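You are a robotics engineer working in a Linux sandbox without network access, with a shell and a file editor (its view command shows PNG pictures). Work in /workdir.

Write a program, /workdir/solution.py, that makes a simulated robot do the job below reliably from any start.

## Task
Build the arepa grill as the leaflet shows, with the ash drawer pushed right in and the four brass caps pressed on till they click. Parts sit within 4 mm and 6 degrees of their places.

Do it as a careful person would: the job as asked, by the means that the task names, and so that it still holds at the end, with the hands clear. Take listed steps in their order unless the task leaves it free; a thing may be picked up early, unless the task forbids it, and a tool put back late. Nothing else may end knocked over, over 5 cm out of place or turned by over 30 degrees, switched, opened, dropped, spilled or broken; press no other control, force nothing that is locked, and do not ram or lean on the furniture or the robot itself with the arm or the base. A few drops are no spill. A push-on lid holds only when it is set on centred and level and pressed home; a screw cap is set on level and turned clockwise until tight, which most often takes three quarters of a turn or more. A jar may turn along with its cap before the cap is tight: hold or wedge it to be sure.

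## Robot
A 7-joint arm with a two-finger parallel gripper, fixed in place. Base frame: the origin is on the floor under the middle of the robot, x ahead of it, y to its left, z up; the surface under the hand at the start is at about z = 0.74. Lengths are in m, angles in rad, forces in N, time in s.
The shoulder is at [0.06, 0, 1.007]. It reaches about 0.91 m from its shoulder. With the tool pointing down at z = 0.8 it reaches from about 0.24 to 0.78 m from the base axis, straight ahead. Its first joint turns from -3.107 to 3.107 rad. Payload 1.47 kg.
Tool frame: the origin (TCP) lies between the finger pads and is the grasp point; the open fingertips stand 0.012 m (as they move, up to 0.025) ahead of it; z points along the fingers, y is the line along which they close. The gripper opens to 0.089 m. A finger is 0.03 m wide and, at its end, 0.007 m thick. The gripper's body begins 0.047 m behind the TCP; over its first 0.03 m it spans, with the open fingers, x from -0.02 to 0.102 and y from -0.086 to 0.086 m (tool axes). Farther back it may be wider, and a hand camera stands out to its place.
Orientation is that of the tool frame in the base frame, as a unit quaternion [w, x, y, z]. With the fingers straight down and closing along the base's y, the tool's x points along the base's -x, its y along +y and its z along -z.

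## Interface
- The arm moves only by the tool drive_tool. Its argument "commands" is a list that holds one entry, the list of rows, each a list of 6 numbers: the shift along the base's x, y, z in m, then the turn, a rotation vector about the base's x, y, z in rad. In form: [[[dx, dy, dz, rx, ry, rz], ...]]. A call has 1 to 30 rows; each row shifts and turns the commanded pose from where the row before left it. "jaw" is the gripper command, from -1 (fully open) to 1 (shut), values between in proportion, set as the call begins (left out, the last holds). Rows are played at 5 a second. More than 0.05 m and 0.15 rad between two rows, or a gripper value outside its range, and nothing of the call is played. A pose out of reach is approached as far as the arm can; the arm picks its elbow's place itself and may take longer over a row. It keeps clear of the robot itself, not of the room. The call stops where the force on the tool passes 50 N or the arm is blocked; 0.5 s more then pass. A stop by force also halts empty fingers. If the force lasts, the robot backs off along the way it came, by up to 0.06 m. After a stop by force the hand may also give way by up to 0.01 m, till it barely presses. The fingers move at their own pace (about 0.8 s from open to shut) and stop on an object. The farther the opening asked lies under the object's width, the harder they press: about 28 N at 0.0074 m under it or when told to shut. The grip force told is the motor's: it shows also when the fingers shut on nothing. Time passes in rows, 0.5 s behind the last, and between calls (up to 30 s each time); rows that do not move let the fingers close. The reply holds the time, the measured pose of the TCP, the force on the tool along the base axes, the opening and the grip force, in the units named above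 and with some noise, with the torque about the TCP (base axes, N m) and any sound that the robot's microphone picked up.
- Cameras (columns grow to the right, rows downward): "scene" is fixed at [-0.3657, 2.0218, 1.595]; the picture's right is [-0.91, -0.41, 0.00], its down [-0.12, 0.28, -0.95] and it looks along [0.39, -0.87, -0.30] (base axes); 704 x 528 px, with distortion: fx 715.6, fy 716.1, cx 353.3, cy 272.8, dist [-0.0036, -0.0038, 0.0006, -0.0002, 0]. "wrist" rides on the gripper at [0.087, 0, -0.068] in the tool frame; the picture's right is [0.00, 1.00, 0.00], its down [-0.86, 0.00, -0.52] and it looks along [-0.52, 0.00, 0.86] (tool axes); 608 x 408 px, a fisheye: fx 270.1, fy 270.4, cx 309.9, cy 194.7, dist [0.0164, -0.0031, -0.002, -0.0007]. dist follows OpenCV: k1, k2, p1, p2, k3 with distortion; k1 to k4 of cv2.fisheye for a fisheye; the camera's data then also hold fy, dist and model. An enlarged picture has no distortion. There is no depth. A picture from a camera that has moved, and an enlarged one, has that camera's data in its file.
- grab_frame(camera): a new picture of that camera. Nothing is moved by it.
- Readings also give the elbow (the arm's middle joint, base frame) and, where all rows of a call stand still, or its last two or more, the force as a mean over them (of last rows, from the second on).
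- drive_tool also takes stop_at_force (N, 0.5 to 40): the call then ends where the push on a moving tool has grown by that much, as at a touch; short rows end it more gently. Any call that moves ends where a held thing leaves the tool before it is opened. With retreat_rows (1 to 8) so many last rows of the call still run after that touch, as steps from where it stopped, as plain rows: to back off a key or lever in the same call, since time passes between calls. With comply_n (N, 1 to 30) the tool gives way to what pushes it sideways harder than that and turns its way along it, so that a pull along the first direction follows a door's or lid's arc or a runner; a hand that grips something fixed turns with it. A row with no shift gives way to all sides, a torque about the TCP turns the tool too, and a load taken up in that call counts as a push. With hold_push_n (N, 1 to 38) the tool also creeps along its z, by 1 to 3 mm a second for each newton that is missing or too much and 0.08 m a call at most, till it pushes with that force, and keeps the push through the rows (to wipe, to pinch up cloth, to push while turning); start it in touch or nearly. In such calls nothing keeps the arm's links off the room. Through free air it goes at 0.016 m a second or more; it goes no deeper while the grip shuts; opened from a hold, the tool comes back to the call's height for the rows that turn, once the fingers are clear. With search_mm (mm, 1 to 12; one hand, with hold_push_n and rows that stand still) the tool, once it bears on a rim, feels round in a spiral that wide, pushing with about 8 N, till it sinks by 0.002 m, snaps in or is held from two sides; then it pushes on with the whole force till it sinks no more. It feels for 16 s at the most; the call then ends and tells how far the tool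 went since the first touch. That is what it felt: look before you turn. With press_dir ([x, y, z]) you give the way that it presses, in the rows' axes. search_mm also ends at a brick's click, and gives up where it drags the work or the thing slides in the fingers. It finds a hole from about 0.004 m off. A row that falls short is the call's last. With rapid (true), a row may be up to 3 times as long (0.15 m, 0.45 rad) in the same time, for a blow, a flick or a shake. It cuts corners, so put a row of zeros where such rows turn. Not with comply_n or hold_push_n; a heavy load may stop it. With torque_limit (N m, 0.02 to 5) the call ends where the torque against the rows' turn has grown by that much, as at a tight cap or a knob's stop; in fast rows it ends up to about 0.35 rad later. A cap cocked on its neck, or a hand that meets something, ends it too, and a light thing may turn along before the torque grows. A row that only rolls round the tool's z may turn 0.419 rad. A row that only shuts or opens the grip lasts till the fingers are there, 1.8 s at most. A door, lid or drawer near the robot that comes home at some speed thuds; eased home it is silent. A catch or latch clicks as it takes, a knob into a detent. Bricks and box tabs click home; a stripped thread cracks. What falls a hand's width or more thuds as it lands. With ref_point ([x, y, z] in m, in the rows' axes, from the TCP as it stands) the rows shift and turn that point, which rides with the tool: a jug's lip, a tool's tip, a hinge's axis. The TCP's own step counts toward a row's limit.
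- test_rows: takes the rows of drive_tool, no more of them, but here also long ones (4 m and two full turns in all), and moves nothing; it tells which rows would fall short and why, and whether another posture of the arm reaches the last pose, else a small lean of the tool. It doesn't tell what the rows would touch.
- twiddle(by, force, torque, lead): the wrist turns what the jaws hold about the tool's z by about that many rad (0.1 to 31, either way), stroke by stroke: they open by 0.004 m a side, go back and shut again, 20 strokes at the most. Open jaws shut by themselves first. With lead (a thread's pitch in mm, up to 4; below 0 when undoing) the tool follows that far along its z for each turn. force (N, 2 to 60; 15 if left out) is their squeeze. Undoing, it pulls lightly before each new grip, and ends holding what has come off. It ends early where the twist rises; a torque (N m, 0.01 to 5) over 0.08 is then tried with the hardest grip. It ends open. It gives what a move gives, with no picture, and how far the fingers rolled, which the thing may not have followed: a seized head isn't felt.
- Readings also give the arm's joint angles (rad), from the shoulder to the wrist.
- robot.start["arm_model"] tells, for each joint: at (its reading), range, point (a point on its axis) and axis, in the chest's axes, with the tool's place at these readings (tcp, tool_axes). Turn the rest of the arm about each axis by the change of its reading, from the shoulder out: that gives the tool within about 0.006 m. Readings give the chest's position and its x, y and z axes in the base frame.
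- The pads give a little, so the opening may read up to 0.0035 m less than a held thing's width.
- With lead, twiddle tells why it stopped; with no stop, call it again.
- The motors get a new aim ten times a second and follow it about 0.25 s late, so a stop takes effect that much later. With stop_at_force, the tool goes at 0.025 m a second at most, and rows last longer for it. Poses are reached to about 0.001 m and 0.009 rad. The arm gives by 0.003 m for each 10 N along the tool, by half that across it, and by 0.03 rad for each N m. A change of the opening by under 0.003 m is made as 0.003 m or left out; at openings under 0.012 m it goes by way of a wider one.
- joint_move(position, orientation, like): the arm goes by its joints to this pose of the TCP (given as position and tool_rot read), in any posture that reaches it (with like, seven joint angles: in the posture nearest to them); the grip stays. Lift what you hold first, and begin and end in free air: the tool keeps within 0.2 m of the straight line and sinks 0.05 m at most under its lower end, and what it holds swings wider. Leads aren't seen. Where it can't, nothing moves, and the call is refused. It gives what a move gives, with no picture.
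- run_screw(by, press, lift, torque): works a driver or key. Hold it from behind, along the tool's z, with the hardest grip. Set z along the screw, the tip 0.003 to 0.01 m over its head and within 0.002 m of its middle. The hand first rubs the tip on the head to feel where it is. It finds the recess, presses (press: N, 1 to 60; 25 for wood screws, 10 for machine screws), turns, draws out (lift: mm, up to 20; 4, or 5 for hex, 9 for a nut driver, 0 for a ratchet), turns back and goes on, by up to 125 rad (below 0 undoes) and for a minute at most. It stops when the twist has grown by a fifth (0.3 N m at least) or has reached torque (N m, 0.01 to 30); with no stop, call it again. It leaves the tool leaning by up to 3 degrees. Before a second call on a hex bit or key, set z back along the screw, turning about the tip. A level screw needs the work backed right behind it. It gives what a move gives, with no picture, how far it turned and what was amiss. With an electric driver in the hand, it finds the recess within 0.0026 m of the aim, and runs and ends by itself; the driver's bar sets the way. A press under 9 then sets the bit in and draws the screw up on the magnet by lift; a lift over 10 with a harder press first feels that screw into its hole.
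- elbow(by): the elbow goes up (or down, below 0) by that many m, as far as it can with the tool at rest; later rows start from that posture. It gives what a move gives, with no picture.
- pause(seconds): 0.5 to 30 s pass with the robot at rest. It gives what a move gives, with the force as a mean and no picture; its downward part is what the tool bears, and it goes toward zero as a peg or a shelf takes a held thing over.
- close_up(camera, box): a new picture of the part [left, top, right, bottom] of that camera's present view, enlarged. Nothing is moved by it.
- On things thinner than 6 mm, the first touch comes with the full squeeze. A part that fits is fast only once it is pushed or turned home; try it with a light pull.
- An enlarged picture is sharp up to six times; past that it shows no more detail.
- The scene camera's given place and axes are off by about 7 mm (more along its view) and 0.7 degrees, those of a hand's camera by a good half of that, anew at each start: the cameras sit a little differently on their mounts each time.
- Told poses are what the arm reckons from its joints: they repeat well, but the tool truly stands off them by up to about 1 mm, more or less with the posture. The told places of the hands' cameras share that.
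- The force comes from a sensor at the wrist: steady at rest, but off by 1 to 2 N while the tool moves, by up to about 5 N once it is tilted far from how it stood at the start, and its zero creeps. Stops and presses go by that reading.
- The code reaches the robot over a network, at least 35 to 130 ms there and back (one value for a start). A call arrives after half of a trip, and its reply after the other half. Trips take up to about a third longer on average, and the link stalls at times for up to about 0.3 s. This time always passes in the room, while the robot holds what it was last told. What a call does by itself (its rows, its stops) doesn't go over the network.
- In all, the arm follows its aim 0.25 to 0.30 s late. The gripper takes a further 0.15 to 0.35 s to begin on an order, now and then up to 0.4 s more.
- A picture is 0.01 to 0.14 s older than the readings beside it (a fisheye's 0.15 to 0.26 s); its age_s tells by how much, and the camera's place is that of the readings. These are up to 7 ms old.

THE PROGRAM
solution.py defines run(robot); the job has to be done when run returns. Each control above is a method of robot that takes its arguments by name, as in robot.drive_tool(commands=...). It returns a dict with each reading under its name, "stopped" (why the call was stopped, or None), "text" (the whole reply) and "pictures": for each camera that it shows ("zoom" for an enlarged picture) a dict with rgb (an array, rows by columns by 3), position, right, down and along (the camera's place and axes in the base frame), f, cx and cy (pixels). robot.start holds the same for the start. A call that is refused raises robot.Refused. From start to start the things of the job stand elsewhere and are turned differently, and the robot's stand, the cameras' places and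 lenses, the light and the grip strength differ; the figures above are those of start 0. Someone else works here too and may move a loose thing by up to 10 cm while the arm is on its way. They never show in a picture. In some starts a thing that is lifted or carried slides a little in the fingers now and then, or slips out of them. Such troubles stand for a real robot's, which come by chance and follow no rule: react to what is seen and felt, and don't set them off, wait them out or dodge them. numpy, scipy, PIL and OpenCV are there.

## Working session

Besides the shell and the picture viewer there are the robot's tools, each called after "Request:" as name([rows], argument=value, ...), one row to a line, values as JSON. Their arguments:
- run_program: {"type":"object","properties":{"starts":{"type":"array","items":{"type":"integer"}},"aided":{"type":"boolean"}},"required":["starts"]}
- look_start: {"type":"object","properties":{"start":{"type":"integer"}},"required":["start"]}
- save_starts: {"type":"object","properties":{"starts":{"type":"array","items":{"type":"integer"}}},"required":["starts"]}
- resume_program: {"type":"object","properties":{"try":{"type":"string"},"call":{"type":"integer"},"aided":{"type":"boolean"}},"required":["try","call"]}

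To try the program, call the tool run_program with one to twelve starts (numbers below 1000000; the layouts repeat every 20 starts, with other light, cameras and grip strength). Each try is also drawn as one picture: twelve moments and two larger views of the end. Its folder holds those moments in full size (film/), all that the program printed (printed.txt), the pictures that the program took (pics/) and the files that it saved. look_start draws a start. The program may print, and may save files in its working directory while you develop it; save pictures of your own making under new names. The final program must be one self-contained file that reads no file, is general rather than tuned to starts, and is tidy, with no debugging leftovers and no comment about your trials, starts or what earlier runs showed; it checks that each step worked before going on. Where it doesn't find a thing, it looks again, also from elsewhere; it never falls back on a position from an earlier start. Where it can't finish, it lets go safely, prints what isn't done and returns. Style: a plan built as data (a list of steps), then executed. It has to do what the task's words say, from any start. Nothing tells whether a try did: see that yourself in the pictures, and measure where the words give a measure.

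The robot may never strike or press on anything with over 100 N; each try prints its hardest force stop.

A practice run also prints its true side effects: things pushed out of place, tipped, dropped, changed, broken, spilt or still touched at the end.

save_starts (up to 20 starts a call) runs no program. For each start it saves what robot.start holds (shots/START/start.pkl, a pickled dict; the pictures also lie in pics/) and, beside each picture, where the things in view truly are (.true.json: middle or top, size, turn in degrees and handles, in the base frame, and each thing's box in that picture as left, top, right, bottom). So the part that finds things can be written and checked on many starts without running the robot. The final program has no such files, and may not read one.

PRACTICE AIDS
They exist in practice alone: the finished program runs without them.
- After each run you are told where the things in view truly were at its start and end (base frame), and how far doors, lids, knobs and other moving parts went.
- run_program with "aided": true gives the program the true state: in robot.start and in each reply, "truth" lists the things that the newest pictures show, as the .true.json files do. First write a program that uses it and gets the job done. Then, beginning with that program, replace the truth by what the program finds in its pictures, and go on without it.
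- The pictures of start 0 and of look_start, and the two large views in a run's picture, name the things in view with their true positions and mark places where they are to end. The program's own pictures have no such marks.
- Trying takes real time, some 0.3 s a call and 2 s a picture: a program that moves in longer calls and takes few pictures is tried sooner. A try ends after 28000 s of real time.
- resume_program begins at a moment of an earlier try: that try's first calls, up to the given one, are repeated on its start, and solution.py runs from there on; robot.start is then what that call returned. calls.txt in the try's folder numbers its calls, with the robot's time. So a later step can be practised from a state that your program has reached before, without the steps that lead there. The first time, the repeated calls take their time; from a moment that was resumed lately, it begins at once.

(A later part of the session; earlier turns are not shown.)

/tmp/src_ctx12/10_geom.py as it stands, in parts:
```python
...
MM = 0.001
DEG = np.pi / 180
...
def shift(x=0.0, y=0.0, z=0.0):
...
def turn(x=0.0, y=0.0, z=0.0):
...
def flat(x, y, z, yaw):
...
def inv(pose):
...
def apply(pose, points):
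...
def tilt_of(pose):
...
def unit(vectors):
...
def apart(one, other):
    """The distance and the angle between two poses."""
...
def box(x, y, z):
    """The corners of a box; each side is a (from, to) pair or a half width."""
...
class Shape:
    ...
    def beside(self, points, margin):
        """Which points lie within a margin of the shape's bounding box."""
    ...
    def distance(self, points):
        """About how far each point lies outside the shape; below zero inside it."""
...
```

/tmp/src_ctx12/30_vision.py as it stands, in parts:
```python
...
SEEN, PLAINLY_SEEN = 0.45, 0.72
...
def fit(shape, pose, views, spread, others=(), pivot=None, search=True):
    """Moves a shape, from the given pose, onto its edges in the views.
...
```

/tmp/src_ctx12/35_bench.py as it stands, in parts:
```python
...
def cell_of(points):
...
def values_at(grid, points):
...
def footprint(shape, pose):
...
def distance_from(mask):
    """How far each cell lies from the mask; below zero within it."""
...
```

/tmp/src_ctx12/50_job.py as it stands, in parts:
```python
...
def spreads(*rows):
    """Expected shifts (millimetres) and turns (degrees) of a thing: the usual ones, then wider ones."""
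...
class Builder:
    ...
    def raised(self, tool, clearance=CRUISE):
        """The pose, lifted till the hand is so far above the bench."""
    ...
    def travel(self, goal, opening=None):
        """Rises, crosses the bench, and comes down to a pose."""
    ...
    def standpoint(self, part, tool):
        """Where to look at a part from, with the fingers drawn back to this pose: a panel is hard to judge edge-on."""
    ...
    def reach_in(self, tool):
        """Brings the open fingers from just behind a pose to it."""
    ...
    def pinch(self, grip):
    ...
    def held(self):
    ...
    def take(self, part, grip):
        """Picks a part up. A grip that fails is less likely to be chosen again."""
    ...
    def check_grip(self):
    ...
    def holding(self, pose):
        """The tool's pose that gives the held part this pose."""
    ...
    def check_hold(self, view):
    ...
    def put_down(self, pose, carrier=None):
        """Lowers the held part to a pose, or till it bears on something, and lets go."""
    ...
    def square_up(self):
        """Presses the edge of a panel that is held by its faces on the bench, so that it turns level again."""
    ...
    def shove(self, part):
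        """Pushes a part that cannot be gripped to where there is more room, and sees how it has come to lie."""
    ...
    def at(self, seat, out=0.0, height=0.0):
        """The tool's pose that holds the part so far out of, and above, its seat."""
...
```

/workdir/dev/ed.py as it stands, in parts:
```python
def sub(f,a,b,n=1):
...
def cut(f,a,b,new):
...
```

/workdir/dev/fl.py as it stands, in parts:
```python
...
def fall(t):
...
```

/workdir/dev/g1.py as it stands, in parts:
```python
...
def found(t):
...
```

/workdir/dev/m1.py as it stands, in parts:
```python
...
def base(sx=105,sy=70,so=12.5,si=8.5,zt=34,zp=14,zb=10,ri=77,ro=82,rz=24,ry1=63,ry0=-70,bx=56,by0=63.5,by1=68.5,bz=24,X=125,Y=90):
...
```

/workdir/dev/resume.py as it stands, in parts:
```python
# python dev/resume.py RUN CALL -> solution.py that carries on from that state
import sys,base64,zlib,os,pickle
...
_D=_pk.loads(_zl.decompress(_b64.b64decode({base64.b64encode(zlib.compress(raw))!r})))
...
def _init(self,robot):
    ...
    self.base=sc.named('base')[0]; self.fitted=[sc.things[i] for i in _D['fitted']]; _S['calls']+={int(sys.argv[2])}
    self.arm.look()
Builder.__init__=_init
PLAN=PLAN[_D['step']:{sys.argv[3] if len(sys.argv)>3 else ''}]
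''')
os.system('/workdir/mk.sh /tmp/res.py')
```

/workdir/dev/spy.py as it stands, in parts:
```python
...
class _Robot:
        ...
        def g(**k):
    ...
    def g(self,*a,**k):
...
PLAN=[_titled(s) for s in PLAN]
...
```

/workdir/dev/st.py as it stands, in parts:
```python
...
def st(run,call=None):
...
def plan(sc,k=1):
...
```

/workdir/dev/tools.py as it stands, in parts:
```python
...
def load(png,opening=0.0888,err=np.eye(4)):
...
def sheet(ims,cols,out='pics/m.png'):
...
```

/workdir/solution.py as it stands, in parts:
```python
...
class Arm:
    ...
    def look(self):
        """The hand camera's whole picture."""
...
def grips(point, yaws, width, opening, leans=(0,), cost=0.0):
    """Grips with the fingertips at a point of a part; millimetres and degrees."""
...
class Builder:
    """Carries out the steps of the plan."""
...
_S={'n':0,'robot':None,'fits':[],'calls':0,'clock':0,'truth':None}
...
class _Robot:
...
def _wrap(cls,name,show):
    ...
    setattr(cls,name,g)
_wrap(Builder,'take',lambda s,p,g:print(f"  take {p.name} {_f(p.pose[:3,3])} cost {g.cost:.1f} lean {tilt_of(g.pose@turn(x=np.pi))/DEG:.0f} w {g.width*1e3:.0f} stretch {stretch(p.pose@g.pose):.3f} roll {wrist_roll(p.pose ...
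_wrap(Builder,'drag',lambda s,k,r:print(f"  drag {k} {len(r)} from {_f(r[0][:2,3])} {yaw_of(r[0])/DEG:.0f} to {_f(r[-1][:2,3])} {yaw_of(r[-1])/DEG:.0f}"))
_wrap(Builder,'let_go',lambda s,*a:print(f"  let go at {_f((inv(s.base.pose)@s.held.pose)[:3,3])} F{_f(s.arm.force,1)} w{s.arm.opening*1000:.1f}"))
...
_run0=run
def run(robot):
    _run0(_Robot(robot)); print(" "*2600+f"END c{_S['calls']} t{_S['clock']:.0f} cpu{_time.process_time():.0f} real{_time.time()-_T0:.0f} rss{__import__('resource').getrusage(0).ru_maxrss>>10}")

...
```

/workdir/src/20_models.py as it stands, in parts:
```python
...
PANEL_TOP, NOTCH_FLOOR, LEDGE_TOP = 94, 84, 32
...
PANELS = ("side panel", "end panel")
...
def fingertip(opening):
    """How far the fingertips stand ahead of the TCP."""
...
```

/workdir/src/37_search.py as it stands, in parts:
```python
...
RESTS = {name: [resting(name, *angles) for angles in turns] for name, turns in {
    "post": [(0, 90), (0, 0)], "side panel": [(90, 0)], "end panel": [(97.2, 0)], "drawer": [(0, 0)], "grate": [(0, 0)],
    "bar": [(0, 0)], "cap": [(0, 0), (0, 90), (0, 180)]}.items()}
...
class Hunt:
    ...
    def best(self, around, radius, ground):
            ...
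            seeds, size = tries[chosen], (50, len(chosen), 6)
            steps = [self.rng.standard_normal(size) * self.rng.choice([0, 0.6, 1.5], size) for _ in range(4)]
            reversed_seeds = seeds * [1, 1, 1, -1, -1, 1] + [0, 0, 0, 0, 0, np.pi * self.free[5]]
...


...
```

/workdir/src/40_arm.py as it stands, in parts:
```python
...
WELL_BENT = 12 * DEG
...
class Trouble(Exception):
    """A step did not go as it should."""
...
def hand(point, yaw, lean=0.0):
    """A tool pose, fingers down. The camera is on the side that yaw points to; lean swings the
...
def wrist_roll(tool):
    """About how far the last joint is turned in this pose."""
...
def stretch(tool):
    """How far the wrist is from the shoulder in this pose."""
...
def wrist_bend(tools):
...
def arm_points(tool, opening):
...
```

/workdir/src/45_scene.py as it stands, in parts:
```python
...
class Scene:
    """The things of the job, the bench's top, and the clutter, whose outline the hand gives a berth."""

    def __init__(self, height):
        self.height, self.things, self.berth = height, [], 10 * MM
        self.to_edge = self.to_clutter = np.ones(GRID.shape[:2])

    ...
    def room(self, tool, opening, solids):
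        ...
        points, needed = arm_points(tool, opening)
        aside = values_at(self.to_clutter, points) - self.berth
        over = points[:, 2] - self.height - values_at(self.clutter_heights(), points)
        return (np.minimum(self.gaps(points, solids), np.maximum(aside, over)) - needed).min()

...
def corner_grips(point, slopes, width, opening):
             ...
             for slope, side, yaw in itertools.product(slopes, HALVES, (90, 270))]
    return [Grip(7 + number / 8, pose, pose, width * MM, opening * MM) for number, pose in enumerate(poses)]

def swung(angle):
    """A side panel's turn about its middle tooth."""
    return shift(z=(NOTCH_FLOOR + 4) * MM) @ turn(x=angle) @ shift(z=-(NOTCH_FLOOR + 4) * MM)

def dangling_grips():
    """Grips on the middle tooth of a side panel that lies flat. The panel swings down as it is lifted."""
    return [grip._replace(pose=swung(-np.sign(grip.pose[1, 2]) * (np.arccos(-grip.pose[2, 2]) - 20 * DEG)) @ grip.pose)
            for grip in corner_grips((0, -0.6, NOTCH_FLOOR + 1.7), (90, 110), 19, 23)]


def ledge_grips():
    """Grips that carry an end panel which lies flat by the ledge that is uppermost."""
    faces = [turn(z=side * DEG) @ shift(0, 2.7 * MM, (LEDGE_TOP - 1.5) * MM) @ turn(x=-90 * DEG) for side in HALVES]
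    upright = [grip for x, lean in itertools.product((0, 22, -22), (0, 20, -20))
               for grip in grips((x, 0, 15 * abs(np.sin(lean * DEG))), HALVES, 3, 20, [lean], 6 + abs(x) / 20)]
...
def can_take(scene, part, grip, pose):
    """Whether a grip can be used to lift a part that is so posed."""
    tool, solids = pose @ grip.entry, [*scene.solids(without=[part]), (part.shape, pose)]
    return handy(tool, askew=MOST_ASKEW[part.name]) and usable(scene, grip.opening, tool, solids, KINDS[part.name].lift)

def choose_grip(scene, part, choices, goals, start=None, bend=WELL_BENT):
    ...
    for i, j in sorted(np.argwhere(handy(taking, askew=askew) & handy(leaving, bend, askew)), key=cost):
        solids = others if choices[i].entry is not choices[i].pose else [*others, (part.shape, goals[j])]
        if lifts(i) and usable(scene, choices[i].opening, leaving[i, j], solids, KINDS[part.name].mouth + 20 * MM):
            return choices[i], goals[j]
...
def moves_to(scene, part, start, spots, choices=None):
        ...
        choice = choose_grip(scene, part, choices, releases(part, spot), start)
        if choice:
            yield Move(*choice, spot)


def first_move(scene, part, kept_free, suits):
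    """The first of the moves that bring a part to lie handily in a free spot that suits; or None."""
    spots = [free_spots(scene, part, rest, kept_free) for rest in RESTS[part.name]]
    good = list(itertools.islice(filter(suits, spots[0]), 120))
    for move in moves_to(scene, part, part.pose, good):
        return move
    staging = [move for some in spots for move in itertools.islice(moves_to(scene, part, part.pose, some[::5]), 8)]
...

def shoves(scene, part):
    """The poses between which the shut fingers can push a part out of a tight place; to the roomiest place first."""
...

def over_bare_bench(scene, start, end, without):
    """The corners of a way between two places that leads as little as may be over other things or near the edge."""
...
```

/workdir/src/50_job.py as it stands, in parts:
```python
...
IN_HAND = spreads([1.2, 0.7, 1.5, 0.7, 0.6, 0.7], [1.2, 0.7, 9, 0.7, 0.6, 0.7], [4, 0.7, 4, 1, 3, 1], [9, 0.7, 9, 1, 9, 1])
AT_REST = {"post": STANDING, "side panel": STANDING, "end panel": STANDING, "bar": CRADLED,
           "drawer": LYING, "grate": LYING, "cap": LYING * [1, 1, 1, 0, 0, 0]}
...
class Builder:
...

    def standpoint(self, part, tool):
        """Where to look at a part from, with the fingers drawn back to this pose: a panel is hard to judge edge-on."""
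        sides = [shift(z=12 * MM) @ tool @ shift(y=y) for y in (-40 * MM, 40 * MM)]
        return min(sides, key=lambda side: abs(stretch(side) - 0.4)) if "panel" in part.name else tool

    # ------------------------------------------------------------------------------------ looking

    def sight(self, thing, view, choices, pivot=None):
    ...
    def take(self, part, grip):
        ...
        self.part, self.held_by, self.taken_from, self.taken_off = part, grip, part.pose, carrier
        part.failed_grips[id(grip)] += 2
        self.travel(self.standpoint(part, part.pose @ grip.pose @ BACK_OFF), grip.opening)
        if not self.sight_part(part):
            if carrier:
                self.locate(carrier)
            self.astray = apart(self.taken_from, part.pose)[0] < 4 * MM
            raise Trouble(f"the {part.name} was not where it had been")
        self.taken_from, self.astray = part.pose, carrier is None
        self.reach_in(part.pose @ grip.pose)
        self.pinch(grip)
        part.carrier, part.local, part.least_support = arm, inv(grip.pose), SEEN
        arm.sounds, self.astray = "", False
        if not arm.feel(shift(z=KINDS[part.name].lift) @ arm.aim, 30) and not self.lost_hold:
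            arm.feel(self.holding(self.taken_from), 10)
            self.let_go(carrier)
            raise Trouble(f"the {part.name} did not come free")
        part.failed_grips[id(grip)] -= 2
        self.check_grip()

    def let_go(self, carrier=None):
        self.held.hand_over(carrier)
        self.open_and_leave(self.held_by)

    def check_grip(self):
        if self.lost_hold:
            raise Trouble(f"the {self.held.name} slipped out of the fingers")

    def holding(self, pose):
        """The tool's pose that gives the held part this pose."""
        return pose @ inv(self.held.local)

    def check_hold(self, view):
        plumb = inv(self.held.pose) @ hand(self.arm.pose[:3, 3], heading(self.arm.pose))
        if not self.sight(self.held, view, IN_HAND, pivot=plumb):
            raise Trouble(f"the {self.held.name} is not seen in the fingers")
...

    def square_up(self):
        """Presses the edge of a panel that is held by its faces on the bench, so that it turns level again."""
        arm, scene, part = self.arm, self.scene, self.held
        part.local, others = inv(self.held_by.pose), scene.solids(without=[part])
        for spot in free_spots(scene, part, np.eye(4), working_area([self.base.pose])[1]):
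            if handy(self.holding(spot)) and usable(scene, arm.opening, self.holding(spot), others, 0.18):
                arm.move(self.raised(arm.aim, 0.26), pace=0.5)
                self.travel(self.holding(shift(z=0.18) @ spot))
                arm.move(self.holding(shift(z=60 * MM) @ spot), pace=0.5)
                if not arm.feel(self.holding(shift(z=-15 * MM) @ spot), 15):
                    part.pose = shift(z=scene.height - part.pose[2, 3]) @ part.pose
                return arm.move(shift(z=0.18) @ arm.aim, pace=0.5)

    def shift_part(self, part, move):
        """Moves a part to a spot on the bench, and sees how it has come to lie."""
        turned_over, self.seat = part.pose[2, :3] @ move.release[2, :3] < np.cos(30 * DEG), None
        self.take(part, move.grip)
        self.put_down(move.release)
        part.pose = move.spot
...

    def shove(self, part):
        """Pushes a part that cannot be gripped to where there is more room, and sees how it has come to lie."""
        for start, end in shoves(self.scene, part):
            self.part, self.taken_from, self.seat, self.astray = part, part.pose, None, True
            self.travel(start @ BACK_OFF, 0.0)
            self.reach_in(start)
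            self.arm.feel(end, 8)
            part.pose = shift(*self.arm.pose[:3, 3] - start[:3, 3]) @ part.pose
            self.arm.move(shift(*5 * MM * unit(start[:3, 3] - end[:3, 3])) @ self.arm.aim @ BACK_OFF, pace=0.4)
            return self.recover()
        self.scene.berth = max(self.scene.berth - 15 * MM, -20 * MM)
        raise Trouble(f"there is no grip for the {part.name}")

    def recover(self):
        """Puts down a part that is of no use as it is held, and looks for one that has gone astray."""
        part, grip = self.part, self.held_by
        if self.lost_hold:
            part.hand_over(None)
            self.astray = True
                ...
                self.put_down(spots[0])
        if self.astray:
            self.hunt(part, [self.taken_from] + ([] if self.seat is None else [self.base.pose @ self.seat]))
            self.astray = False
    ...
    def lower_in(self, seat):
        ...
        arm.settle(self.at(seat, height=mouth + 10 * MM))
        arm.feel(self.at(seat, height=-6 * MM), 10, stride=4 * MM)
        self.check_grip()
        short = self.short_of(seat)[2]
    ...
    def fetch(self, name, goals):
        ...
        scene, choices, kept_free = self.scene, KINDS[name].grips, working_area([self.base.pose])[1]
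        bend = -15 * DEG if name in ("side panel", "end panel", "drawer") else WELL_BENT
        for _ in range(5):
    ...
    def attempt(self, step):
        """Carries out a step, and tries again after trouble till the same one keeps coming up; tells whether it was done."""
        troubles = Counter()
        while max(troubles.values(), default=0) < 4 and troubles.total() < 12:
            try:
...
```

```bash
cd /workdir; cat > /tmp/e3.py <<'EOF'
exec(open('/workdir/dev/ed.py').read())
sub('S','''        solids = others if choices[i].entry is not choices[i].pose else [*others, (part.shape, goals[j])]
        if lifts(i) and usable(scene, choices[i].opening, leaving[i, j], solids, KINDS''','''        if lifts(i) and usable(scene, choices[i].opening, leaving[i, j], others, KINDS''')
sub('S','''    """Whether a grip can be used to lift a part that is so posed."""
    tool, solids = pose @ grip.entry, [*scene.solids(without=[part]), (part.shape, pose)]
''','''    """Whether a grip can be used to lift a part that is so posed, or holds it already."""
    if isinstance(part.carrier, Arm):
        return True
    tool, solids = pose @ grip.entry, [*scene.solids(without=[part]), (part.shape, pose)]
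''')
cut('J','    def standpoint(','    # ------------------------------------------------------------------------------------ looking','''    def standpoint(self, part, tool):
        """Where to look at a part from, with the fingers drawn back to this pose: a panel is hard to judge edge-on."""
        sides = [shift(z=12 * MM) @ tool @ shift(y=y) for y in (-40 * MM, 40 * MM) if part.name in PANELS]
        sides = [side for side in sides if self.scene.room(side, self.held_by.opening, self.scene.solids()) > 0]
        return min(filter(within_reach, sides), key=lambda side: abs(stretch(side) - 0.4), default=tool)

''')
sub('J','''self.travel(self.standpoint(part, part.pose @ grip.pose @ BACK_OFF), grip.opening)''','''self.travel(self.standpoint(part, part.pose @ grip.entry @ BACK_OFF), grip.opening)''')
sub('J','''        self.reach_in(part.pose @ grip.pose)
        self.pinch(grip)
        part.carrier, part.local, part.least_support = arm, inv(grip.pose), SEEN
        arm.sounds, self.astray = "", False
        if not arm.feel(shift(z=KINDS[part.name].lift) @ arm.aim, 30) and not self.lost_hold:
''','''        self.reach_in(part.pose @ grip.entry)
        if grip.entry is not grip.pose:
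            arm.feel(arm.aim @ shift(z=2 * MM), 4, stride=1 * MM)
        self.pinch(grip)
        part.carrier, part.local, part.least_support = arm, inv(grip.entry), SEEN
        arm.sounds, self.astray = "", False
        dangles = part.name == "side panel" and grip.width > 4 * MM and tilt_of(part.pose) > 10 * DEG
        if not arm.feel(shift(z=0.12 if dangles else KINDS[part.name].lift) @ arm.aim, 30) and not self.lost_hold:
''')
sub('J','''        part.failed_grips[id(grip)] -= 2
        self.check_grip()
''','''        part.failed_grips[id(grip)] -= 2
        self.check_grip()
        if dangles:
            self.sight_swing()

    def sight_swing(self):
        """Sees how far a side panel has swung down on the tooth by which it is held."""
        part = self.held
        view = self.arm.look_at(apply(part.pose, [0, 0, NOTCH_FLOOR * MM]) + box(0.1, 0.1, (-0.1, 0)))
        starts = [part.pose @ swung(angle * DEG) for angle in range(-120, 121, 10)]
        fits = [fit(part.shape, start, [view], HINGED, pivot=shift(z=NOTCH_FLOOR * MM))
                for start in starts if start[2, 2] > part.pose[2, 2] - 0.01]
        part.pose = max(fits, key=lambda found: found.support).pose
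        self.check_hold(view)

    def present_grip(self):
        return [self.held_by._replace(pose=inv(self.held.local), entry=inv(self.held.local))]
''')
sub('J','''AT_REST = {''','''HINGED = spreads([1.5, 2, 2, 4, 1.5, 1])[0]
AT_REST = {''')
cut('J','    def square_up(','    def shift_part','''    def square_up(self):
        """Stands a panel that is held by its faces on the bench, lets it settle between the fingers, and grips it anew."""
        arm, scene, part, grip = self.arm, self.scene, self.held, self.held_by
        part.local, others = inv(grip.pose), scene.solids(without=[part])
        for spot in free_spots(scene, part, np.eye(4), working_area([self.base.pose])[1]):
            tool = self.holding(spot)
            if handy(tool) and usable(scene, grip.opening, tool, others, 0.18):
                arm.move(self.raised(arm.aim, 0.26), pace=0.5)
                self.travel(shift(z=0.18) @ tool)
                arm.move(shift(z=60 * MM) @ tool, pace=0.5)
                arm.feel(shift(z=-4 * MM) @ tool, 4)
                arm.grip(9 * MM)
                arm.feel(tool, 4)
                arm.grip(0)
                self.check_grip()
                return arm.move(shift(z=30 * MM) @ tool, pace=0.3)

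''')
cut('J','''            part.failed_grips[id(grip)] += 2
            if "panel" in part.name''','''        if self.astray:
            self.hunt''','''            part.failed_grips[id(grip)] += 2
            if self.seat is None or part.failed_grips[id(grip)] > (4 if part.name in PANELS else 2):
                self.astray = True
                self.put_down(self.resting_place(part))
            elif part.name in PANELS and grip.width < 4 * MM:
                self.square_up()
''')
sub('J','''    def recover(self):''','''    def resting_place(self, part):
        """Where to let go of a held part: where it lay, or, if it does not stand by itself there, in a free spot."""
        if not self.taken_off and part.name not in PANELS:
            return self.taken_from
        spots = free_spots(self.scene, part, RESTS[part.name][-1], working_area([self.base.pose])[1])
        moves = moves_to(self.scene, part, part.pose, spots, self.present_grip())
        return next((move.release for move in moves), self.taken_from)

    def recover(self):''')
sub('J','''        bend = -15 * DEG if name in ("side panel", "end panel", "drawer") else WELL_BENT''','''        bend = -15 * DEG if name in (*PANELS, "drawer") else WELL_BENT''')
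sub('J','''                if choice:
                    self.seat = inv(self.base.pose) @ choice[1]
                    return self.take(part, choice[0])
''','''                if choice:
                    self.seat = inv(self.base.pose) @ choice[1]
                    self.take(part, choice[0])
                    if apart(part.local, inv(choice[0].pose))[1] > 3 * DEG:
                        choice = choose_grip(scene, part, self.present_grip(), goals, bend=bend)
                        self.seat = choice and inv(self.base.pose) @ choice[1]
                        if not choice:
                            raise Trouble(f"the {name} hangs askew")
                    return
''')
sub('J','''        arm.feel(self.at(seat, height=-6 * MM), 10, stride=4 * MM)
''','''        if part.name not in PANELS or arm.feel(self.at(seat, height=mouth - 10 * MM), 4, stride=2 * MM):
            arm.feel(self.at(seat, height=-6 * MM), 10, stride=4 * MM)
''')
sub('J','''        turned_over, self.seat = part.pose[2, :3] @ move.release[2, :3] < np.cos(30 * DEG), None
''','''        turned_over, self.seat = abs(part.pose[2, :3] @ move.spot[2, :3]) < np.cos(30 * DEG), None
''')
EOF
python /tmp/e3.py; grep -n "serves(" src/*.py dev/spy.py
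cat > dev/k3.py <<'EOF'
# python dev/k3.py tags -> what the planner would do with the found parts (data/found.pkl)
exec(open('/workdir/dev/fl.py').read())
import time
C=pickle.load(open('/workdir/data/found.pkl','rb'))
def desc(g,P,name):
    t=P@g.entry; return f"cost {g.cost:.1f} w{g.width*1e3:.0f} at {(apply(g.entry,[0,0,fingertip(g.width)])*1e3).round()} lean {180-tilt_of(t)/DEG:.0f} roll {np.arcsin(t[2,1])/DEG:.0f} bend {wrist_bend(t)/DEG:.0f}"
for t in sys.argv[1:]:
    D=fall(t); sc=D['scene']; name=D['name']; P=C[t]; t0=time.time()
    if P is None: continue
    part=Thing(name,P); sc.things.append(part); base=sc.named('base')[0]
    seat=[s.arguments[1] for s in PLAN if s.arguments and s.arguments[0]==name]
    seat=[s for s in seat if not any(apart(base.pose@s,o.pose)[0]<.005 for o in sc.named(name) if o is not part)][0]
    goals=[base.pose@seat@turn(z=a*DEG) for a in KINDS[name].turns]; bend=-15*DEG if name in PANELS else WELL_BENT; kf=working_area([base.pose])[1]
    for k in range(3):
        c=choose_grip(sc,part,KINDS[name].grips,goals,bend=bend)
        if c: print(t,name,'tilt',round(tilt_of(part.pose)/DEG),'DIRECT',desc(c[0],part.pose,name),f'> lean {180-tilt_of(c[1]@c[0].pose)/DEG:.0f} bend {wrist_bend(c[1]@c[0].pose)/DEG:.0f}',f'{time.time()-t0:.0f}s',flush=True); break
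        m=first_move(sc,part,kf,lambda spot:choose_grip(sc,part,KINDS[name].grips,goals,spot,bend))
        if m: print(t,name,'MOVE',desc(m.grip,part.pose,name),'to',(apply(m.spot,part.shape.middle)*1e3).round(),'release tilt',round(tilt_of(m.release)/DEG),f'{time.time()-t0:.0f}s',flush=True); part.pose=m.spot; continue
        s=next(shoves(sc,part),None)
        if s is None: print(t,name,'STUCK',f'{time.time()-t0:.0f}s'); break
        d=s[1][:3,3]-s[0][:3,3]; print(t,name,'SHOVE',(d*1e3).round(),f'{time.time()-t0:.0f}s',flush=True); part.pose=shift(*d*(1-.012/np.linalg.norm(d)))@part.pose
EOF
OMP_NUM_THREADS=1 python dev/k3.py $(cat dev/panels.txt | sed 's/120.0219//')
```

```text
120.0196 side panel tilt 90 DIRECT cost 7.0 w19 at [  0.  -1. 101.] lean 3 roll -3 bend 32 > lean 20 bend 87 0s
122.0306 end panel SHOVE [ 0. 42.  0.] 11s
122.0306 end panel SHOVE [ 11. -41.   0.] 22s
122.0306 end panel SHOVE [-11.  41.   0.] 33s
123.0171 side panel SHOVE [-21. -36.   0.] 4s
123.0171 side panel SHOVE [-11. -41.   0.] 8s
123.0171 side panel SHOVE [  0. -52.   0.] 12s
125.0267 side panel STUCK 4s
126.0224 side panel SHOVE [   0. -152.    0.] 5s
126.0224 side panel tilt 89 DIRECT cost 7.6 w19 at [ -0.   5. 100.] lean 21 roll 0 bend 14 > lean 20 bend 27 5s
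126.0280 end panel tilt 4 DIRECT cost 0.0 w3 at [ 0.  0. 62.] lean 4 roll -4 bend 48 > lean 0 bend 46 0s
127.0186 side panel tilt 51 DIRECT cost 0.0 w3 at [ 0.  0. 62.] lean 51 roll -51 bend 44 > lean 0 bend 56 0s
130.0217 side panel tilt 29 DIRECT cost 7.5 w3 at [79.  0. 70.] lean 38 roll -29 bend 38 > lean 25 bend 33 0s
124.0200 side panel STUCK 4s
121.0284 side panel tilt 2 DIRECT cost 0.0 w3 at [ 0.  0. 62.] lean 2 roll -2 bend 67 > lean 0 bend 56 0s
123.0195 end panel tilt 3 DIRECT cost 0.0 w3 at [ 0.  0. 62.] lean 3 roll -3 bend 51 > lean 0 bend 46 0s
124.0222 side panel tilt 2 DIRECT cost 0.0 w3 at [ 0.  0. 62.] lean 2 roll -2 bend 62 > lean 0 bend 54 0s
129.0310 side panel MOVE cost 8.0 w3 at [-0.  0. 24.] lean 42 roll 1 bend 89 to [ 730. -150.  742.] release tilt 155 5s
129.0310 side panel tilt 90 DIRECT cost 7.6 w19 at [ -0.   5. 100.] lean 20 roll 0 bend 29 > lean 20 bend 29 5s
106.0264 end panel MOVE cost 8.6 w3 at [-40.   0.  72.] lean 10 roll 10 bend 31 to [ 490. -570.  747.] release tilt 97 3s
106.0264 end panel tilt 97 DIRECT cost 7.0 w80 at [ 0. 13. 20.] lean 52 roll 0 bend 62 > lean 45 bend 96 3s
```

```bash
cd /workdir; python - <<'EOF'
exec(open('/workdir/dev/ed.py').read())
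sub('J','''        turned_over, self.seat = abs(part.pose[2, :3] @ move.spot[2, :3]) < np.cos(30 * DEG), None
''','''        turned_over, self.seat = part.name in PANELS or part.pose[2, :3] @ move.release[2, :3] < np.cos(30 * DEG), None
''')
EOF
cat > dev/k4.py <<'EOF'
# python dev/k4.py tags -> why grips fail
exec(open('/workdir/dev/fl.py').read())
C=pickle.load(open('/workdir/data/found.pkl','rb'))
def why(sc,part,g):
    t=part.pose@g.entry
    if not handy(t,-9,MOST_ASKEW[part.name]): return None
    out=[]
    if wrist_bend(t)<WELL_BENT: out.append(f'bend{wrist_bend(t)/DEG:.0f}')
    if not all(within_reach(p) for p in (t,t@BACK_OFF,shift(z=.025)@t)): out.append(f'reach{stretch(t):.2f}/{wrist_roll(t)/DEG:.0f}')
    pts,need=(np.concatenate(x) for x in zip(*[arm_points(t@shift(z=-b*MM),g.opening) for b in (0,28,58)]))
    r={'bench':(pts[:,2]-sc.height-need).min()}
    for o in sc.things:
        l=apply(inv(o.pose),pts); n=np.flatnonzero(o.shape.beside(l,.02))
        if len(n): k='self' if o is part else o.name; r[k]=min(r.get(k,1),(o.shape.distance(l[n])-need[n]).min())
    r['clutter']=(np.maximum(values_at(sc.to_clutter,pts)-sc.berth,pts[:,2]-sc.height-values_at(sc.clutter_heights(),pts))-need).min()
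    bad={k:v for k,v in r.items() if v<=0}
    return -sum(bad.values())*1e3+15*len(out),f"w{g.width*1e3:.0f} at {(apply(g.entry,[0,0,fingertip(g.width)])*1e3).round()} lean {180-tilt_of(t)/DEG:.0f} "+' '.join(out+[f'{k}{v*1e3:.1f}' for k,v in bad.items()])
for t in sys.argv[1:]:
    D=fall(t); sc=D['scene']; part=Thing(D['name'],C[t]); sc.things.append(part); print(t,part.name,(part.middle()*1e3).round())
    rs=sorted(filter(None,(why(sc,part,g) for g in KINDS[part.name].grips+CARRYING_GRIPS[part.name])))
    for r in list(dict.fromkeys(rs))[:5]: print('   ',r[1])
EOF
python dev/k4.py 122.0306 123.0171 125.0267 124.0200 126.0224
```

```text
122.0306 end panel [ 583. -144.  766.]
    w3 at [22.  8. 30.] lean 14 post-3.0 side panel-6.5
    w3 at [ 0.  8. 30.] lean 14 post-7.9 side panel-3.9
    w3 at [ 0.  3. 30.] lean 7 post-8.6 side panel-3.4
    w3 at [-22.   3.  30.] lean 7 post-5.8 side panel-6.5
    w3 at [22.  3. 30.] lean 7 post-6.9 side panel-5.6
123.0171 side panel [736. 188. 758.]
    w19 at [  0.   5. 100.] lean 1 reach0.66/-150 clutter-62.8
    w19 at [ -0.   5. 100.] lean 1 reach0.66/30 clutter-100.3
    w19 at [  0.  -1. 101.] lean 19 reach0.75/-153 bench-6.0 clutter-98.2
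    w19 at [ -0.  -1. 101.] lean 19 reach0.75/27 bench-6.0 clutter-107.5
125.0267 side panel [659.  78. 774.]
    w19 at [  0.  -1. 101.] lean 31 post-0.9
    w19 at [ -0.  -1. 101.] lean 31 post-1.3
    w3 at [ 0.  0. 62.] lean 59 base-0.2 post-0.6 clutter-2.5
    w19 at [ 0.  0. 85.] lean 44 post-3.4
    w19 at [  0.   5. 100.] lean 51 side panel-5.5
124.0200 side panel [706.  17. 741.]
    w19 at [ -0.  -1. 101.] lean 0 reach0.52/171 base-1.4
    w19 at [ -0.   5. 100.] lean 20 reach0.62/172 base-1.9 clutter-15.2
    w19 at [  0.  -1. 101.] lean 0 base-1.4 clutter-34.0
    w19 at [ 0.  0. 86.] lean 55 bend-51 reach0.38/167 bench-43.9 base-6.9
    w19 at [  0.   5. 100.] lean 20 reach0.62/-8 base-1.9 clutter-87.5
126.0224 side panel [593. 284. 769.]
    w19 at [ -0.   5. 100.] lean 21 side panel-4.9
    w19 at [  0.  -1. 101.] lean 1 side panel-6.5
    w19 at [ -0.  -1. 101.] lean 1 side panel-6.5
    w19 at [  0.   5. 100.] lean 21 end panel-6.5 side panel-4.9
    w19 at [ 0.  0. 86.] lean 54 reach0.79/21 bench-13.9 side panel-1.5 clutter-5.8
```

```bash
cd /workdir; cat > /tmp/e4.py <<'EOF'
exec(open('/workdir/dev/ed.py').read())
sub('S','''    """The things of the job, the bench's top, and the clutter, whose outline the hand gives a berth."""''','''    """The things of the job, the bench's top, and the clutter. The more caution (up to one), the wider a
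    berth the hand gives them."""''')
sub('S','''self.height, self.things, self.berth = height, [], 10 * MM''','''self.height, self.things, self.caution = height, [], 1.0''')
sub('S','''        aside = values_at(self.to_clutter, points) - self.berth
''','''        aside = values_at(self.to_clutter, points) - (30 * self.caution - 20) * MM
''')
sub('S','''np.maximum(aside, over)) - needed).min()''','''np.maximum(aside, over)) - needed * (0.3 + 0.7 * self.caution)).min()''')
cut('S','def dangling_grips','def ledge_grips','''def dangling_grips():
    """Grips on a tooth of a side panel that lies flat. The panel swings down as it is lifted."""
    return [grip._replace(pose=swung(-np.sign(grip.pose[1, 2]) * (np.arccos(-grip.pose[2, 2]) - 20 * DEG)) @ grip.pose)
            for x in (0, 30, -30, 60, -60) for grip in corner_grips((x, -0.6, NOTCH_FLOOR + 1.7), (90, 110), 19, 23)]


''')
sub('S','''    return [Grip(7 + number / 8, pose''','''    return [Grip(7 + number / 8 + abs(point[0]) / 20, pose''')
sub('S','''itertools.product((0, 22, -22), (0, 20, -20))''','''itertools.product((0, 22, -22), (0, 20, -20, 35, -35, 48, -48))''')
sub('S','''"""A side panel's turn about its middle tooth."""''','''"""A side panel's turn about the line of its teeth."""''')
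cut('S','def shoves(','def over_bare_bench','''def lies_flat(part):
    return part.name in PANELS and abs(part.pose[2, 1]) > np.cos(25 * DEG)


def pushing_poses(part, skin, yaw):
    """Where the shut fingers can begin to move a part toward a yaw: on top of a panel that lies flat, else behind the part."""
    middle, low = part.middle(), skin[:, 2].min()
    if lies_flat(part):
        places = [apply(part.pose, part.shape.middle + (x * MM, 0, z * MM)) + (0, 0, 5 * MM)
                  for x in (0, 25, -25, 50, -50) for z in (5, 30, -33)]
    else:
        along = flat(*middle[:2], 0, yaw)
        places = [apply(along, [apply(inv(along), skin)[:, 0].min() - 22 * MM, 0, z]) for z in (low + 3 * MM, middle[2])]
    return [hand(place + (0, 0, 15 * MM * np.sin(lean * DEG)), yaw + side * DEG, lean * DEG) @ shift(z=-fingertip(0))
            for place, lean, side in itertools.product(places, (0, 25, 45), QUARTERS)]


def shoves(scene, part):
    """The poses between which the shut fingers can move a part out of a tight place: first to where it can
    be gripped, and to the roomiest place first."""
    others, skin = scene.solids(without=[part]), apply(part.pose, part.shape.skin(part.shape.radius / 12))
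    room = distance_from(scene.relief([part]) > skin[:, 2].min() - scene.height + 10 * MM)
    room = np.minimum.reduce([room, scene.to_edge - 40 * MM, scene.to_clutter - 50 * MM])
    tightest, options = min(scene.gaps(skin + (0, 0, 4 * MM), others).min(), 0) - 1 * MM, []
    for yaw in np.arange(0, 360, 15) * DEG:
        for step in range(1, 17):
            way = 10 * MM * step * np.array([np.cos(yaw), np.sin(yaw), 0])
            cluttered = values_at(scene.to_clutter, skin + way).min() < min(values_at(scene.to_clutter, skin).min(), 0)
            if cluttered or scene.gaps(skin + way + (0, 0, 4 * MM), others).min() < tightest:
                break
            if step % 2 == 0:
                options.append((step * MM - np.minimum(values_at(room, skin + way), 60 * MM).mean(), yaw, way))

    @lru_cache(maxsize=None)
    def starts(yaw):
        return [tool for tool in pushing_poses(part, skin, yaw) if handy(tool) and usable(scene, 0, tool, scene.solids(), 0)]

    for choosy, (_, yaw, way) in itertools.product((True, False), sorted(options, key=lambda option: option[0])):
        grips_there = (grip for grip in (*KINDS[part.name].grips, *CARRYING_GRIPS[part.name])
                       if can_take(scene, part, grip, shift(*way) @ part.pose))
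        if starts(yaw) and (not choosy or any(grips_there)):
            way = way + (0 if lies_flat(part) else 12 * MM) * unit(way)
            for tool in starts(yaw):
                if all(usable(scene, 0, shift(*done * way) @ tool, others, 0) for done in np.linspace(0.15, 1, 7)):
                    yield tool, way


''')
cut('J','    def shove(','    def resting_place','''    def shove(self, part):
        """Moves a part that cannot be gripped to where there is more room, and sees how it has come to lie."""
        arm, (start, way) = self.arm, next(shoves(self.scene, part), (None, None))
        self.scene.caution = max(self.scene.caution - 1 / 3, 0)
        if start is None:
            raise Trouble(f"there is no grip for the {part.name}")
        self.part, self.taken_from, self.seat, self.astray = part, part.pose, None, True
        self.travel(start @ BACK_OFF, 0.0)
        self.reach_in(start)
        if lies_flat(part):
            arm.feel(shift(z=-14 * MM) @ start, 4, stride=1.5 * MM)
            arm.feel(shift(z=-3 * MM) @ arm.aim, 20)
        arm.feel(shift(*way) @ arm.aim, 15 if lies_flat(part) else 8)
        part.pose = shift(*arm.pose[:2, 3] - start[:2, 3]) @ part.pose
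        arm.move(shift(*-3 * MM * unit(way)) @ arm.aim @ BACK_OFF, pace=0.4)
        self.recover()

''')
sub('J','''        troubles = Counter()
''','''        troubles, self.scene.caution = Counter(), 1.0
''')
sub('dev/k3.py','''        if s is None: print(t,name,'STUCK',f'{time.time()-t0:.0f}s'); break
        d=s[1][:3,3]-s[0][:3,3]; print(t,name,'SHOVE',(d*1e3).round(),f'{time.time()-t0:.0f}s',flush=True); part.pose=shift(*d*(1-.012/np.linalg.norm(d)))@part.pose''','''        sc.caution=max(sc.caution-1/3,0)
        if s is None: print(t,name,'STUCK',f'{time.time()-t0:.0f}s'); continue
        d=s[1]; print(t,name,'SHOVE',(d*1e3).round(),f'{time.time()-t0:.0f}s',flush=True); part.pose=shift(*d*(1-.012*(not lies_flat(part))/np.linalg.norm(d)))@part.pose''')
sub('dev/k3.py','range(3)','range(4)')
sub('dev/k4.py','sc.berth','.01')
EOF
python /tmp/e4.py; grep -n berth src/*.py dev/*.py | grep -v '"""'; OMP_NUM_THREADS=1 python dev/k3.py 122.0306 123.0171 125.0267 124.0200 126.0224
```

```text
122.0306 end panel SHOVE [ 0. 20.  0.] 18s
122.0306 end panel SHOVE [-5. 19.  0.] 40s
122.0306 end panel SHOVE [-10.  17.   0.] 77s
122.0306 end panel SHOVE [ 10. -17.   0.] 93s
123.0171 side panel SHOVE [-39.  10.   0.] 6s
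123.0171 side panel tilt 109 DIRECT cost 9.0 w19 at [-30.   5. 100.] lean 1 roll -0 bend 60 > lean 20 bend 73 6s
125.0267 side panel tilt 59 DIRECT cost 8.6 w19 at [ 30.  -1. 101.] lean 31 roll -0 bend 74 > lean 20 bend 27 0s
124.0200 side panel SHOVE [-28.  28.   0.] 16s
124.0200 side panel SHOVE [-19.  -5.   0.] 27s
124.0200 side panel SHOVE [ 14. -14.   0.] 43s
124.0200 side panel SHOVE [ 0. 20.  0.] 61s
126.0224 side panel SHOVE [ -36. -135.    0.] 5s
126.0224 side panel tilt 89 DIRECT cost 7.1 w19 at [ -0.  -1. 101.] lean 1 roll 0 bend 44 > lean 20 bend 27 5s
```

```bash
cd /workdir; cat > dev/k5.py <<'EOF'
exec(open('/workdir/dev/st.py').read())
C=pickle.load(open('/workdir/data/found.pkl','rb')); ims=[]
for t in sys.argv[1:]:
    D=fall(t); sc=D['scene']; part=Thing(D['name'],C[t]); im=plan(sc)[::-1,::-1].copy(); m=footprint(part.shape,part.pose); im[m]=im[m]//2+np.uint8([120,60,0])
    i,j=cell_of(part.middle()); ims.append(cv2.resize(im[i-80:i+80,j-100:j+100][::-1,::-1],None,fx=3,fy=3,interpolation=0))
sheet(ims,2)
EOF
python dev/k5.py 122.0306 124.0200
```

```text
(no output)
```

View /workdir/pics/m.png

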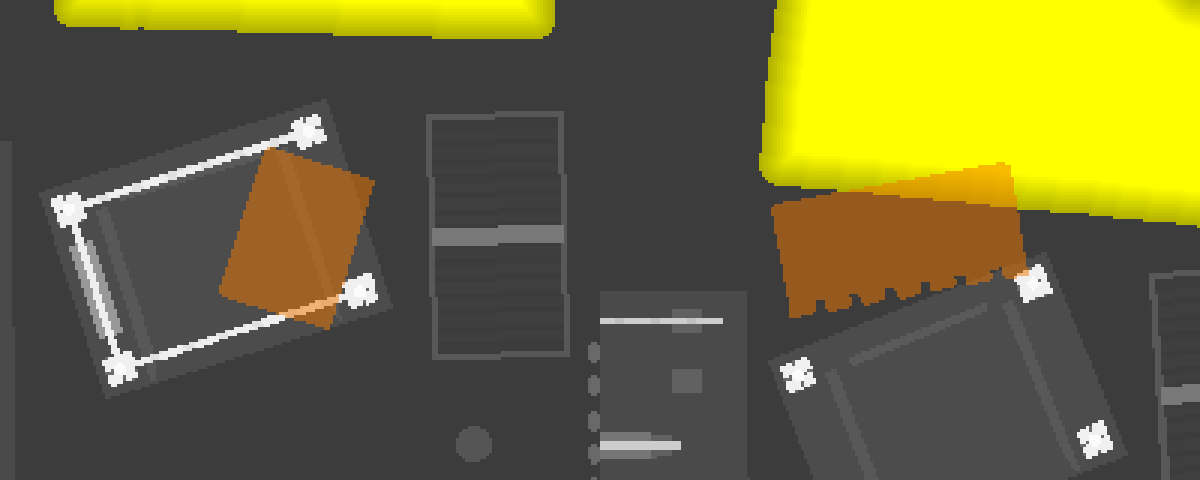

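```bash
cd /workdir; python - <<'EOF'
exec(open('/workdir/dev/ed.py').read())
sub('S','''    if lies_flat(part):
        places = [apply(part.pose, part.shape.middle + (x * MM, 0, z * MM)) + (0, 0, 5 * MM)
                  for x in (0, 25, -25, 50, -50) for z in (5, 30, -33)]
    else:
''','''    if lies_flat(part):
        places = [apply(part.pose, part.shape.middle + (x * MM, 0, z * MM)) + (0, 0, 5 * MM)
                  for x in (0, 25, -25, 50, -50) for z in (5, 30, -33)]
    else:
''')
sub('dev/resume.py','''    self.arm.look()
''','''    self.arm.look()
    if _D.get('part') and sc.things[_D['part']] not in self.fitted:
        self.part=sc.things[_D['part']]; self.astray=True; self.taken_from=self.part.pose; self.held_by=KINDS[self.part.name].grips[0]
''')
sub('spy','''_wrap(Builder,'drag',''','''_sw0=Builder.sight_swing
def _sw(s):
    try: _sw0(s)
    finally: print(f"  swing: tilt {tilt_of(s.held.pose)/DEG:.0f} tool lean {180-tilt_of(s.arm.pose)/DEG:.0f} w{s.arm.opening*1000:.1f}")
Builder.sight_swing=_sw
_wrap(Builder,'square_up',lambda s:print(f"  square up c{_S['calls']}"))
_wrap(Builder,'shove',lambda s,p:print(f"  shove {p.name} c{_S['calls']} caution {s.scene.caution:.2f}"))
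_wrap(Builder,'drag',''')
sub('spy','''lean {tilt_of(g.pose@turn(x=np.pi))/DEG:.0f} w {g.width*1e3:.0f} stretch {stretch(p.pose@g.pose):.3f} roll {wrist_roll(p.pose@g.pose)/DEG:.0f}"''','''lean {180-tilt_of(p.pose@g.entry)/DEG:.0f} w {g.width*1e3:.0f} stretch {stretch(p.pose@g.entry):.3f} roll {wrist_roll(p.pose@g.entry)/DEG:.0f}"''')
sub('spy','''    run0''' if 0 else '''_run0(_Robot(robot)); print(" "*2600+f"END''','''_run0(_Robot(robot)); print(" "*2600+f"END''')
EOF
python dev/resume.py 020_start120 196 8; tail -3 solution.py | cut -c1-100
```

```text
        self.part=sc.things[_D['part']]; self.astray=True; self.taken_from=self.part.pose; self.held
Builder.__init__=_init
PLAN=PLAN[_D['step']:8]
```

Request:
resume_program(try="020_start120", call=196, aided=true)

```text
start 120: the program crashed; ended at 377 s after 2 calls; force stops 0; side effects: none; picture: runs/021_start120/film.png
truly, at the start (base frame, m): grill base middle [0.522, 0.043, 0.757], turned -161.0 degrees; grooved corner post middle [0.435, 0.39, 0.813], turned -90.0 degrees; grooved corner post middle [0.435, 0.336, 0.813], turned -90.0 degrees; grooved corner post middle [0.435, 0.282, 0.813], turned -90.0 degrees; grooved corner post middle [0.435, 0.228, 0.813], turned -90.0 degrees; notched side panel middle [0.689, 0.315, 0.797], turned -90.0 degrees; ledged end panel middle [0.584, 0.315, 0.797], turned -90.0 degrees; notched side panel middle [0.639, 0.315, 0.797], turned -90.0 degrees; ledged end panel middle [0.531, 0.315, 0.797], turned -90.0 degrees; ash drawer middle [0.724, -0.5, 0.749], turned 17.0 degrees; charcoal grate middle [0.643, -0.213, 0.762], turned 1.0 degrees; grill bar middle [0.399, -0.368, 0.765], turned 0.0 degrees; grill bar middle [0.427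, -0.368, 0.765], turned 0.0 degrees; grill bar middle [0.453, -0.368, 0.765], turned 0.0 degrees; grill bar middle [0.481, -0.368, 0.765], turned 0.0 degrees; grill bar middle [0.509, -0.368, 0.765], turned 0.0 degrees
truly, at the end (base frame, m): grill base middle [0.563, 0.019, 0.757], turned -114.0 degrees; grooved corner post middle [0.456, -0.048, 0.815], turned 155.0 degrees; grooved corner post middle [0.543, 0.143, 0.815], turned -115.0 degrees; grooved corner post middle [0.584, -0.105, 0.815], turned -114.0 degrees; grooved corner post middle [0.67, 0.086, 0.815], turned -114.0 degrees; notched side panel middle [0.689, 0.315, 0.797], turned -90.0 degrees; ledged end panel middle [0.584, 0.315, 0.797], turned -90.0 degrees; notched side panel middle [0.579, 0.044, 0.759], turned -113.0 degrees; ledged end panel middle [0.531, 0.315, 0.797], turned -90.0 degrees; ash drawer middle [0.724, -0.5, 0.749], turned 17.0 degrees; charcoal grate middle [0.643, -0.213, 0.762], turned 1.0 degrees; grill bar middle [0.399, -0.368, 0.765], turned 0.0 degrees; grill bar middle [0.427, -0.368, 0.765], turned 0.0 degrees; grill bar middle [0.453, -0.368, 0.765], turned 0.0 degrees; grill bar middle [0.481, -0.368, 0.765], turned 0.0 degrees; grill bar middle [0.509, -0.368, 0.765], turned 0.0 degrees
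Traceback (most recent call last):
  File "solution.py", line 2422, in run
    _run0(_Robot(robot)); print(" "*2600+f"END c{_S['calls']} t{_S['clock']:.0f} cpu{_time.process_time():.0f} real{_time.time()-_T0:.0f} rss{__import__('resource').getrusage(0).ru_maxrss>>10}")
    ~~~~~^^^^^^^^^^^^^^^
  File "solution.py", line 2294, in run
    if not builder.attempt(step):
           ~~~~~~~~~~~~~~~^^^^^^
  File "solution.py", line 2255, in attempt
    self.recover()
    ~~~~~~~~~~~~^^
  File "solution.py", line 2019, in recover
    self.hunt(part, [self.taken_from] + ([] if self.seat is None else [self.base.pose @ self.seat]))
    ~~~~~~~~~^^^^^^^^^^^^^^^^^^^^^^^^^^^^^^^^^^^^^^^^^^^^^^^^^^^^^^^^^^^^^^^^^^^^^^^^^^^^^^^^^^^^^^^
  File "solution.py", line 2381, in _hunt
    _dump(b); T=b.scene.things; P=part.pose; call=_S['calls']; print(f"  HUNT {part.name} c{call} t{_S['clock']:.0f} from {_f(part.middle(),d=0)}")
    ~~~~~^^^
  File "solution.py", line 2375, in _dump
    fitted=[T.index(t) for t in b.fitted],step=_S['step'],edge=b.scene.to_edge.astype(np.float16),clutter=b.scene.to_clutter.astype(np.float16),
                                               ~~^^^^^^^^
KeyError: 'step'
```

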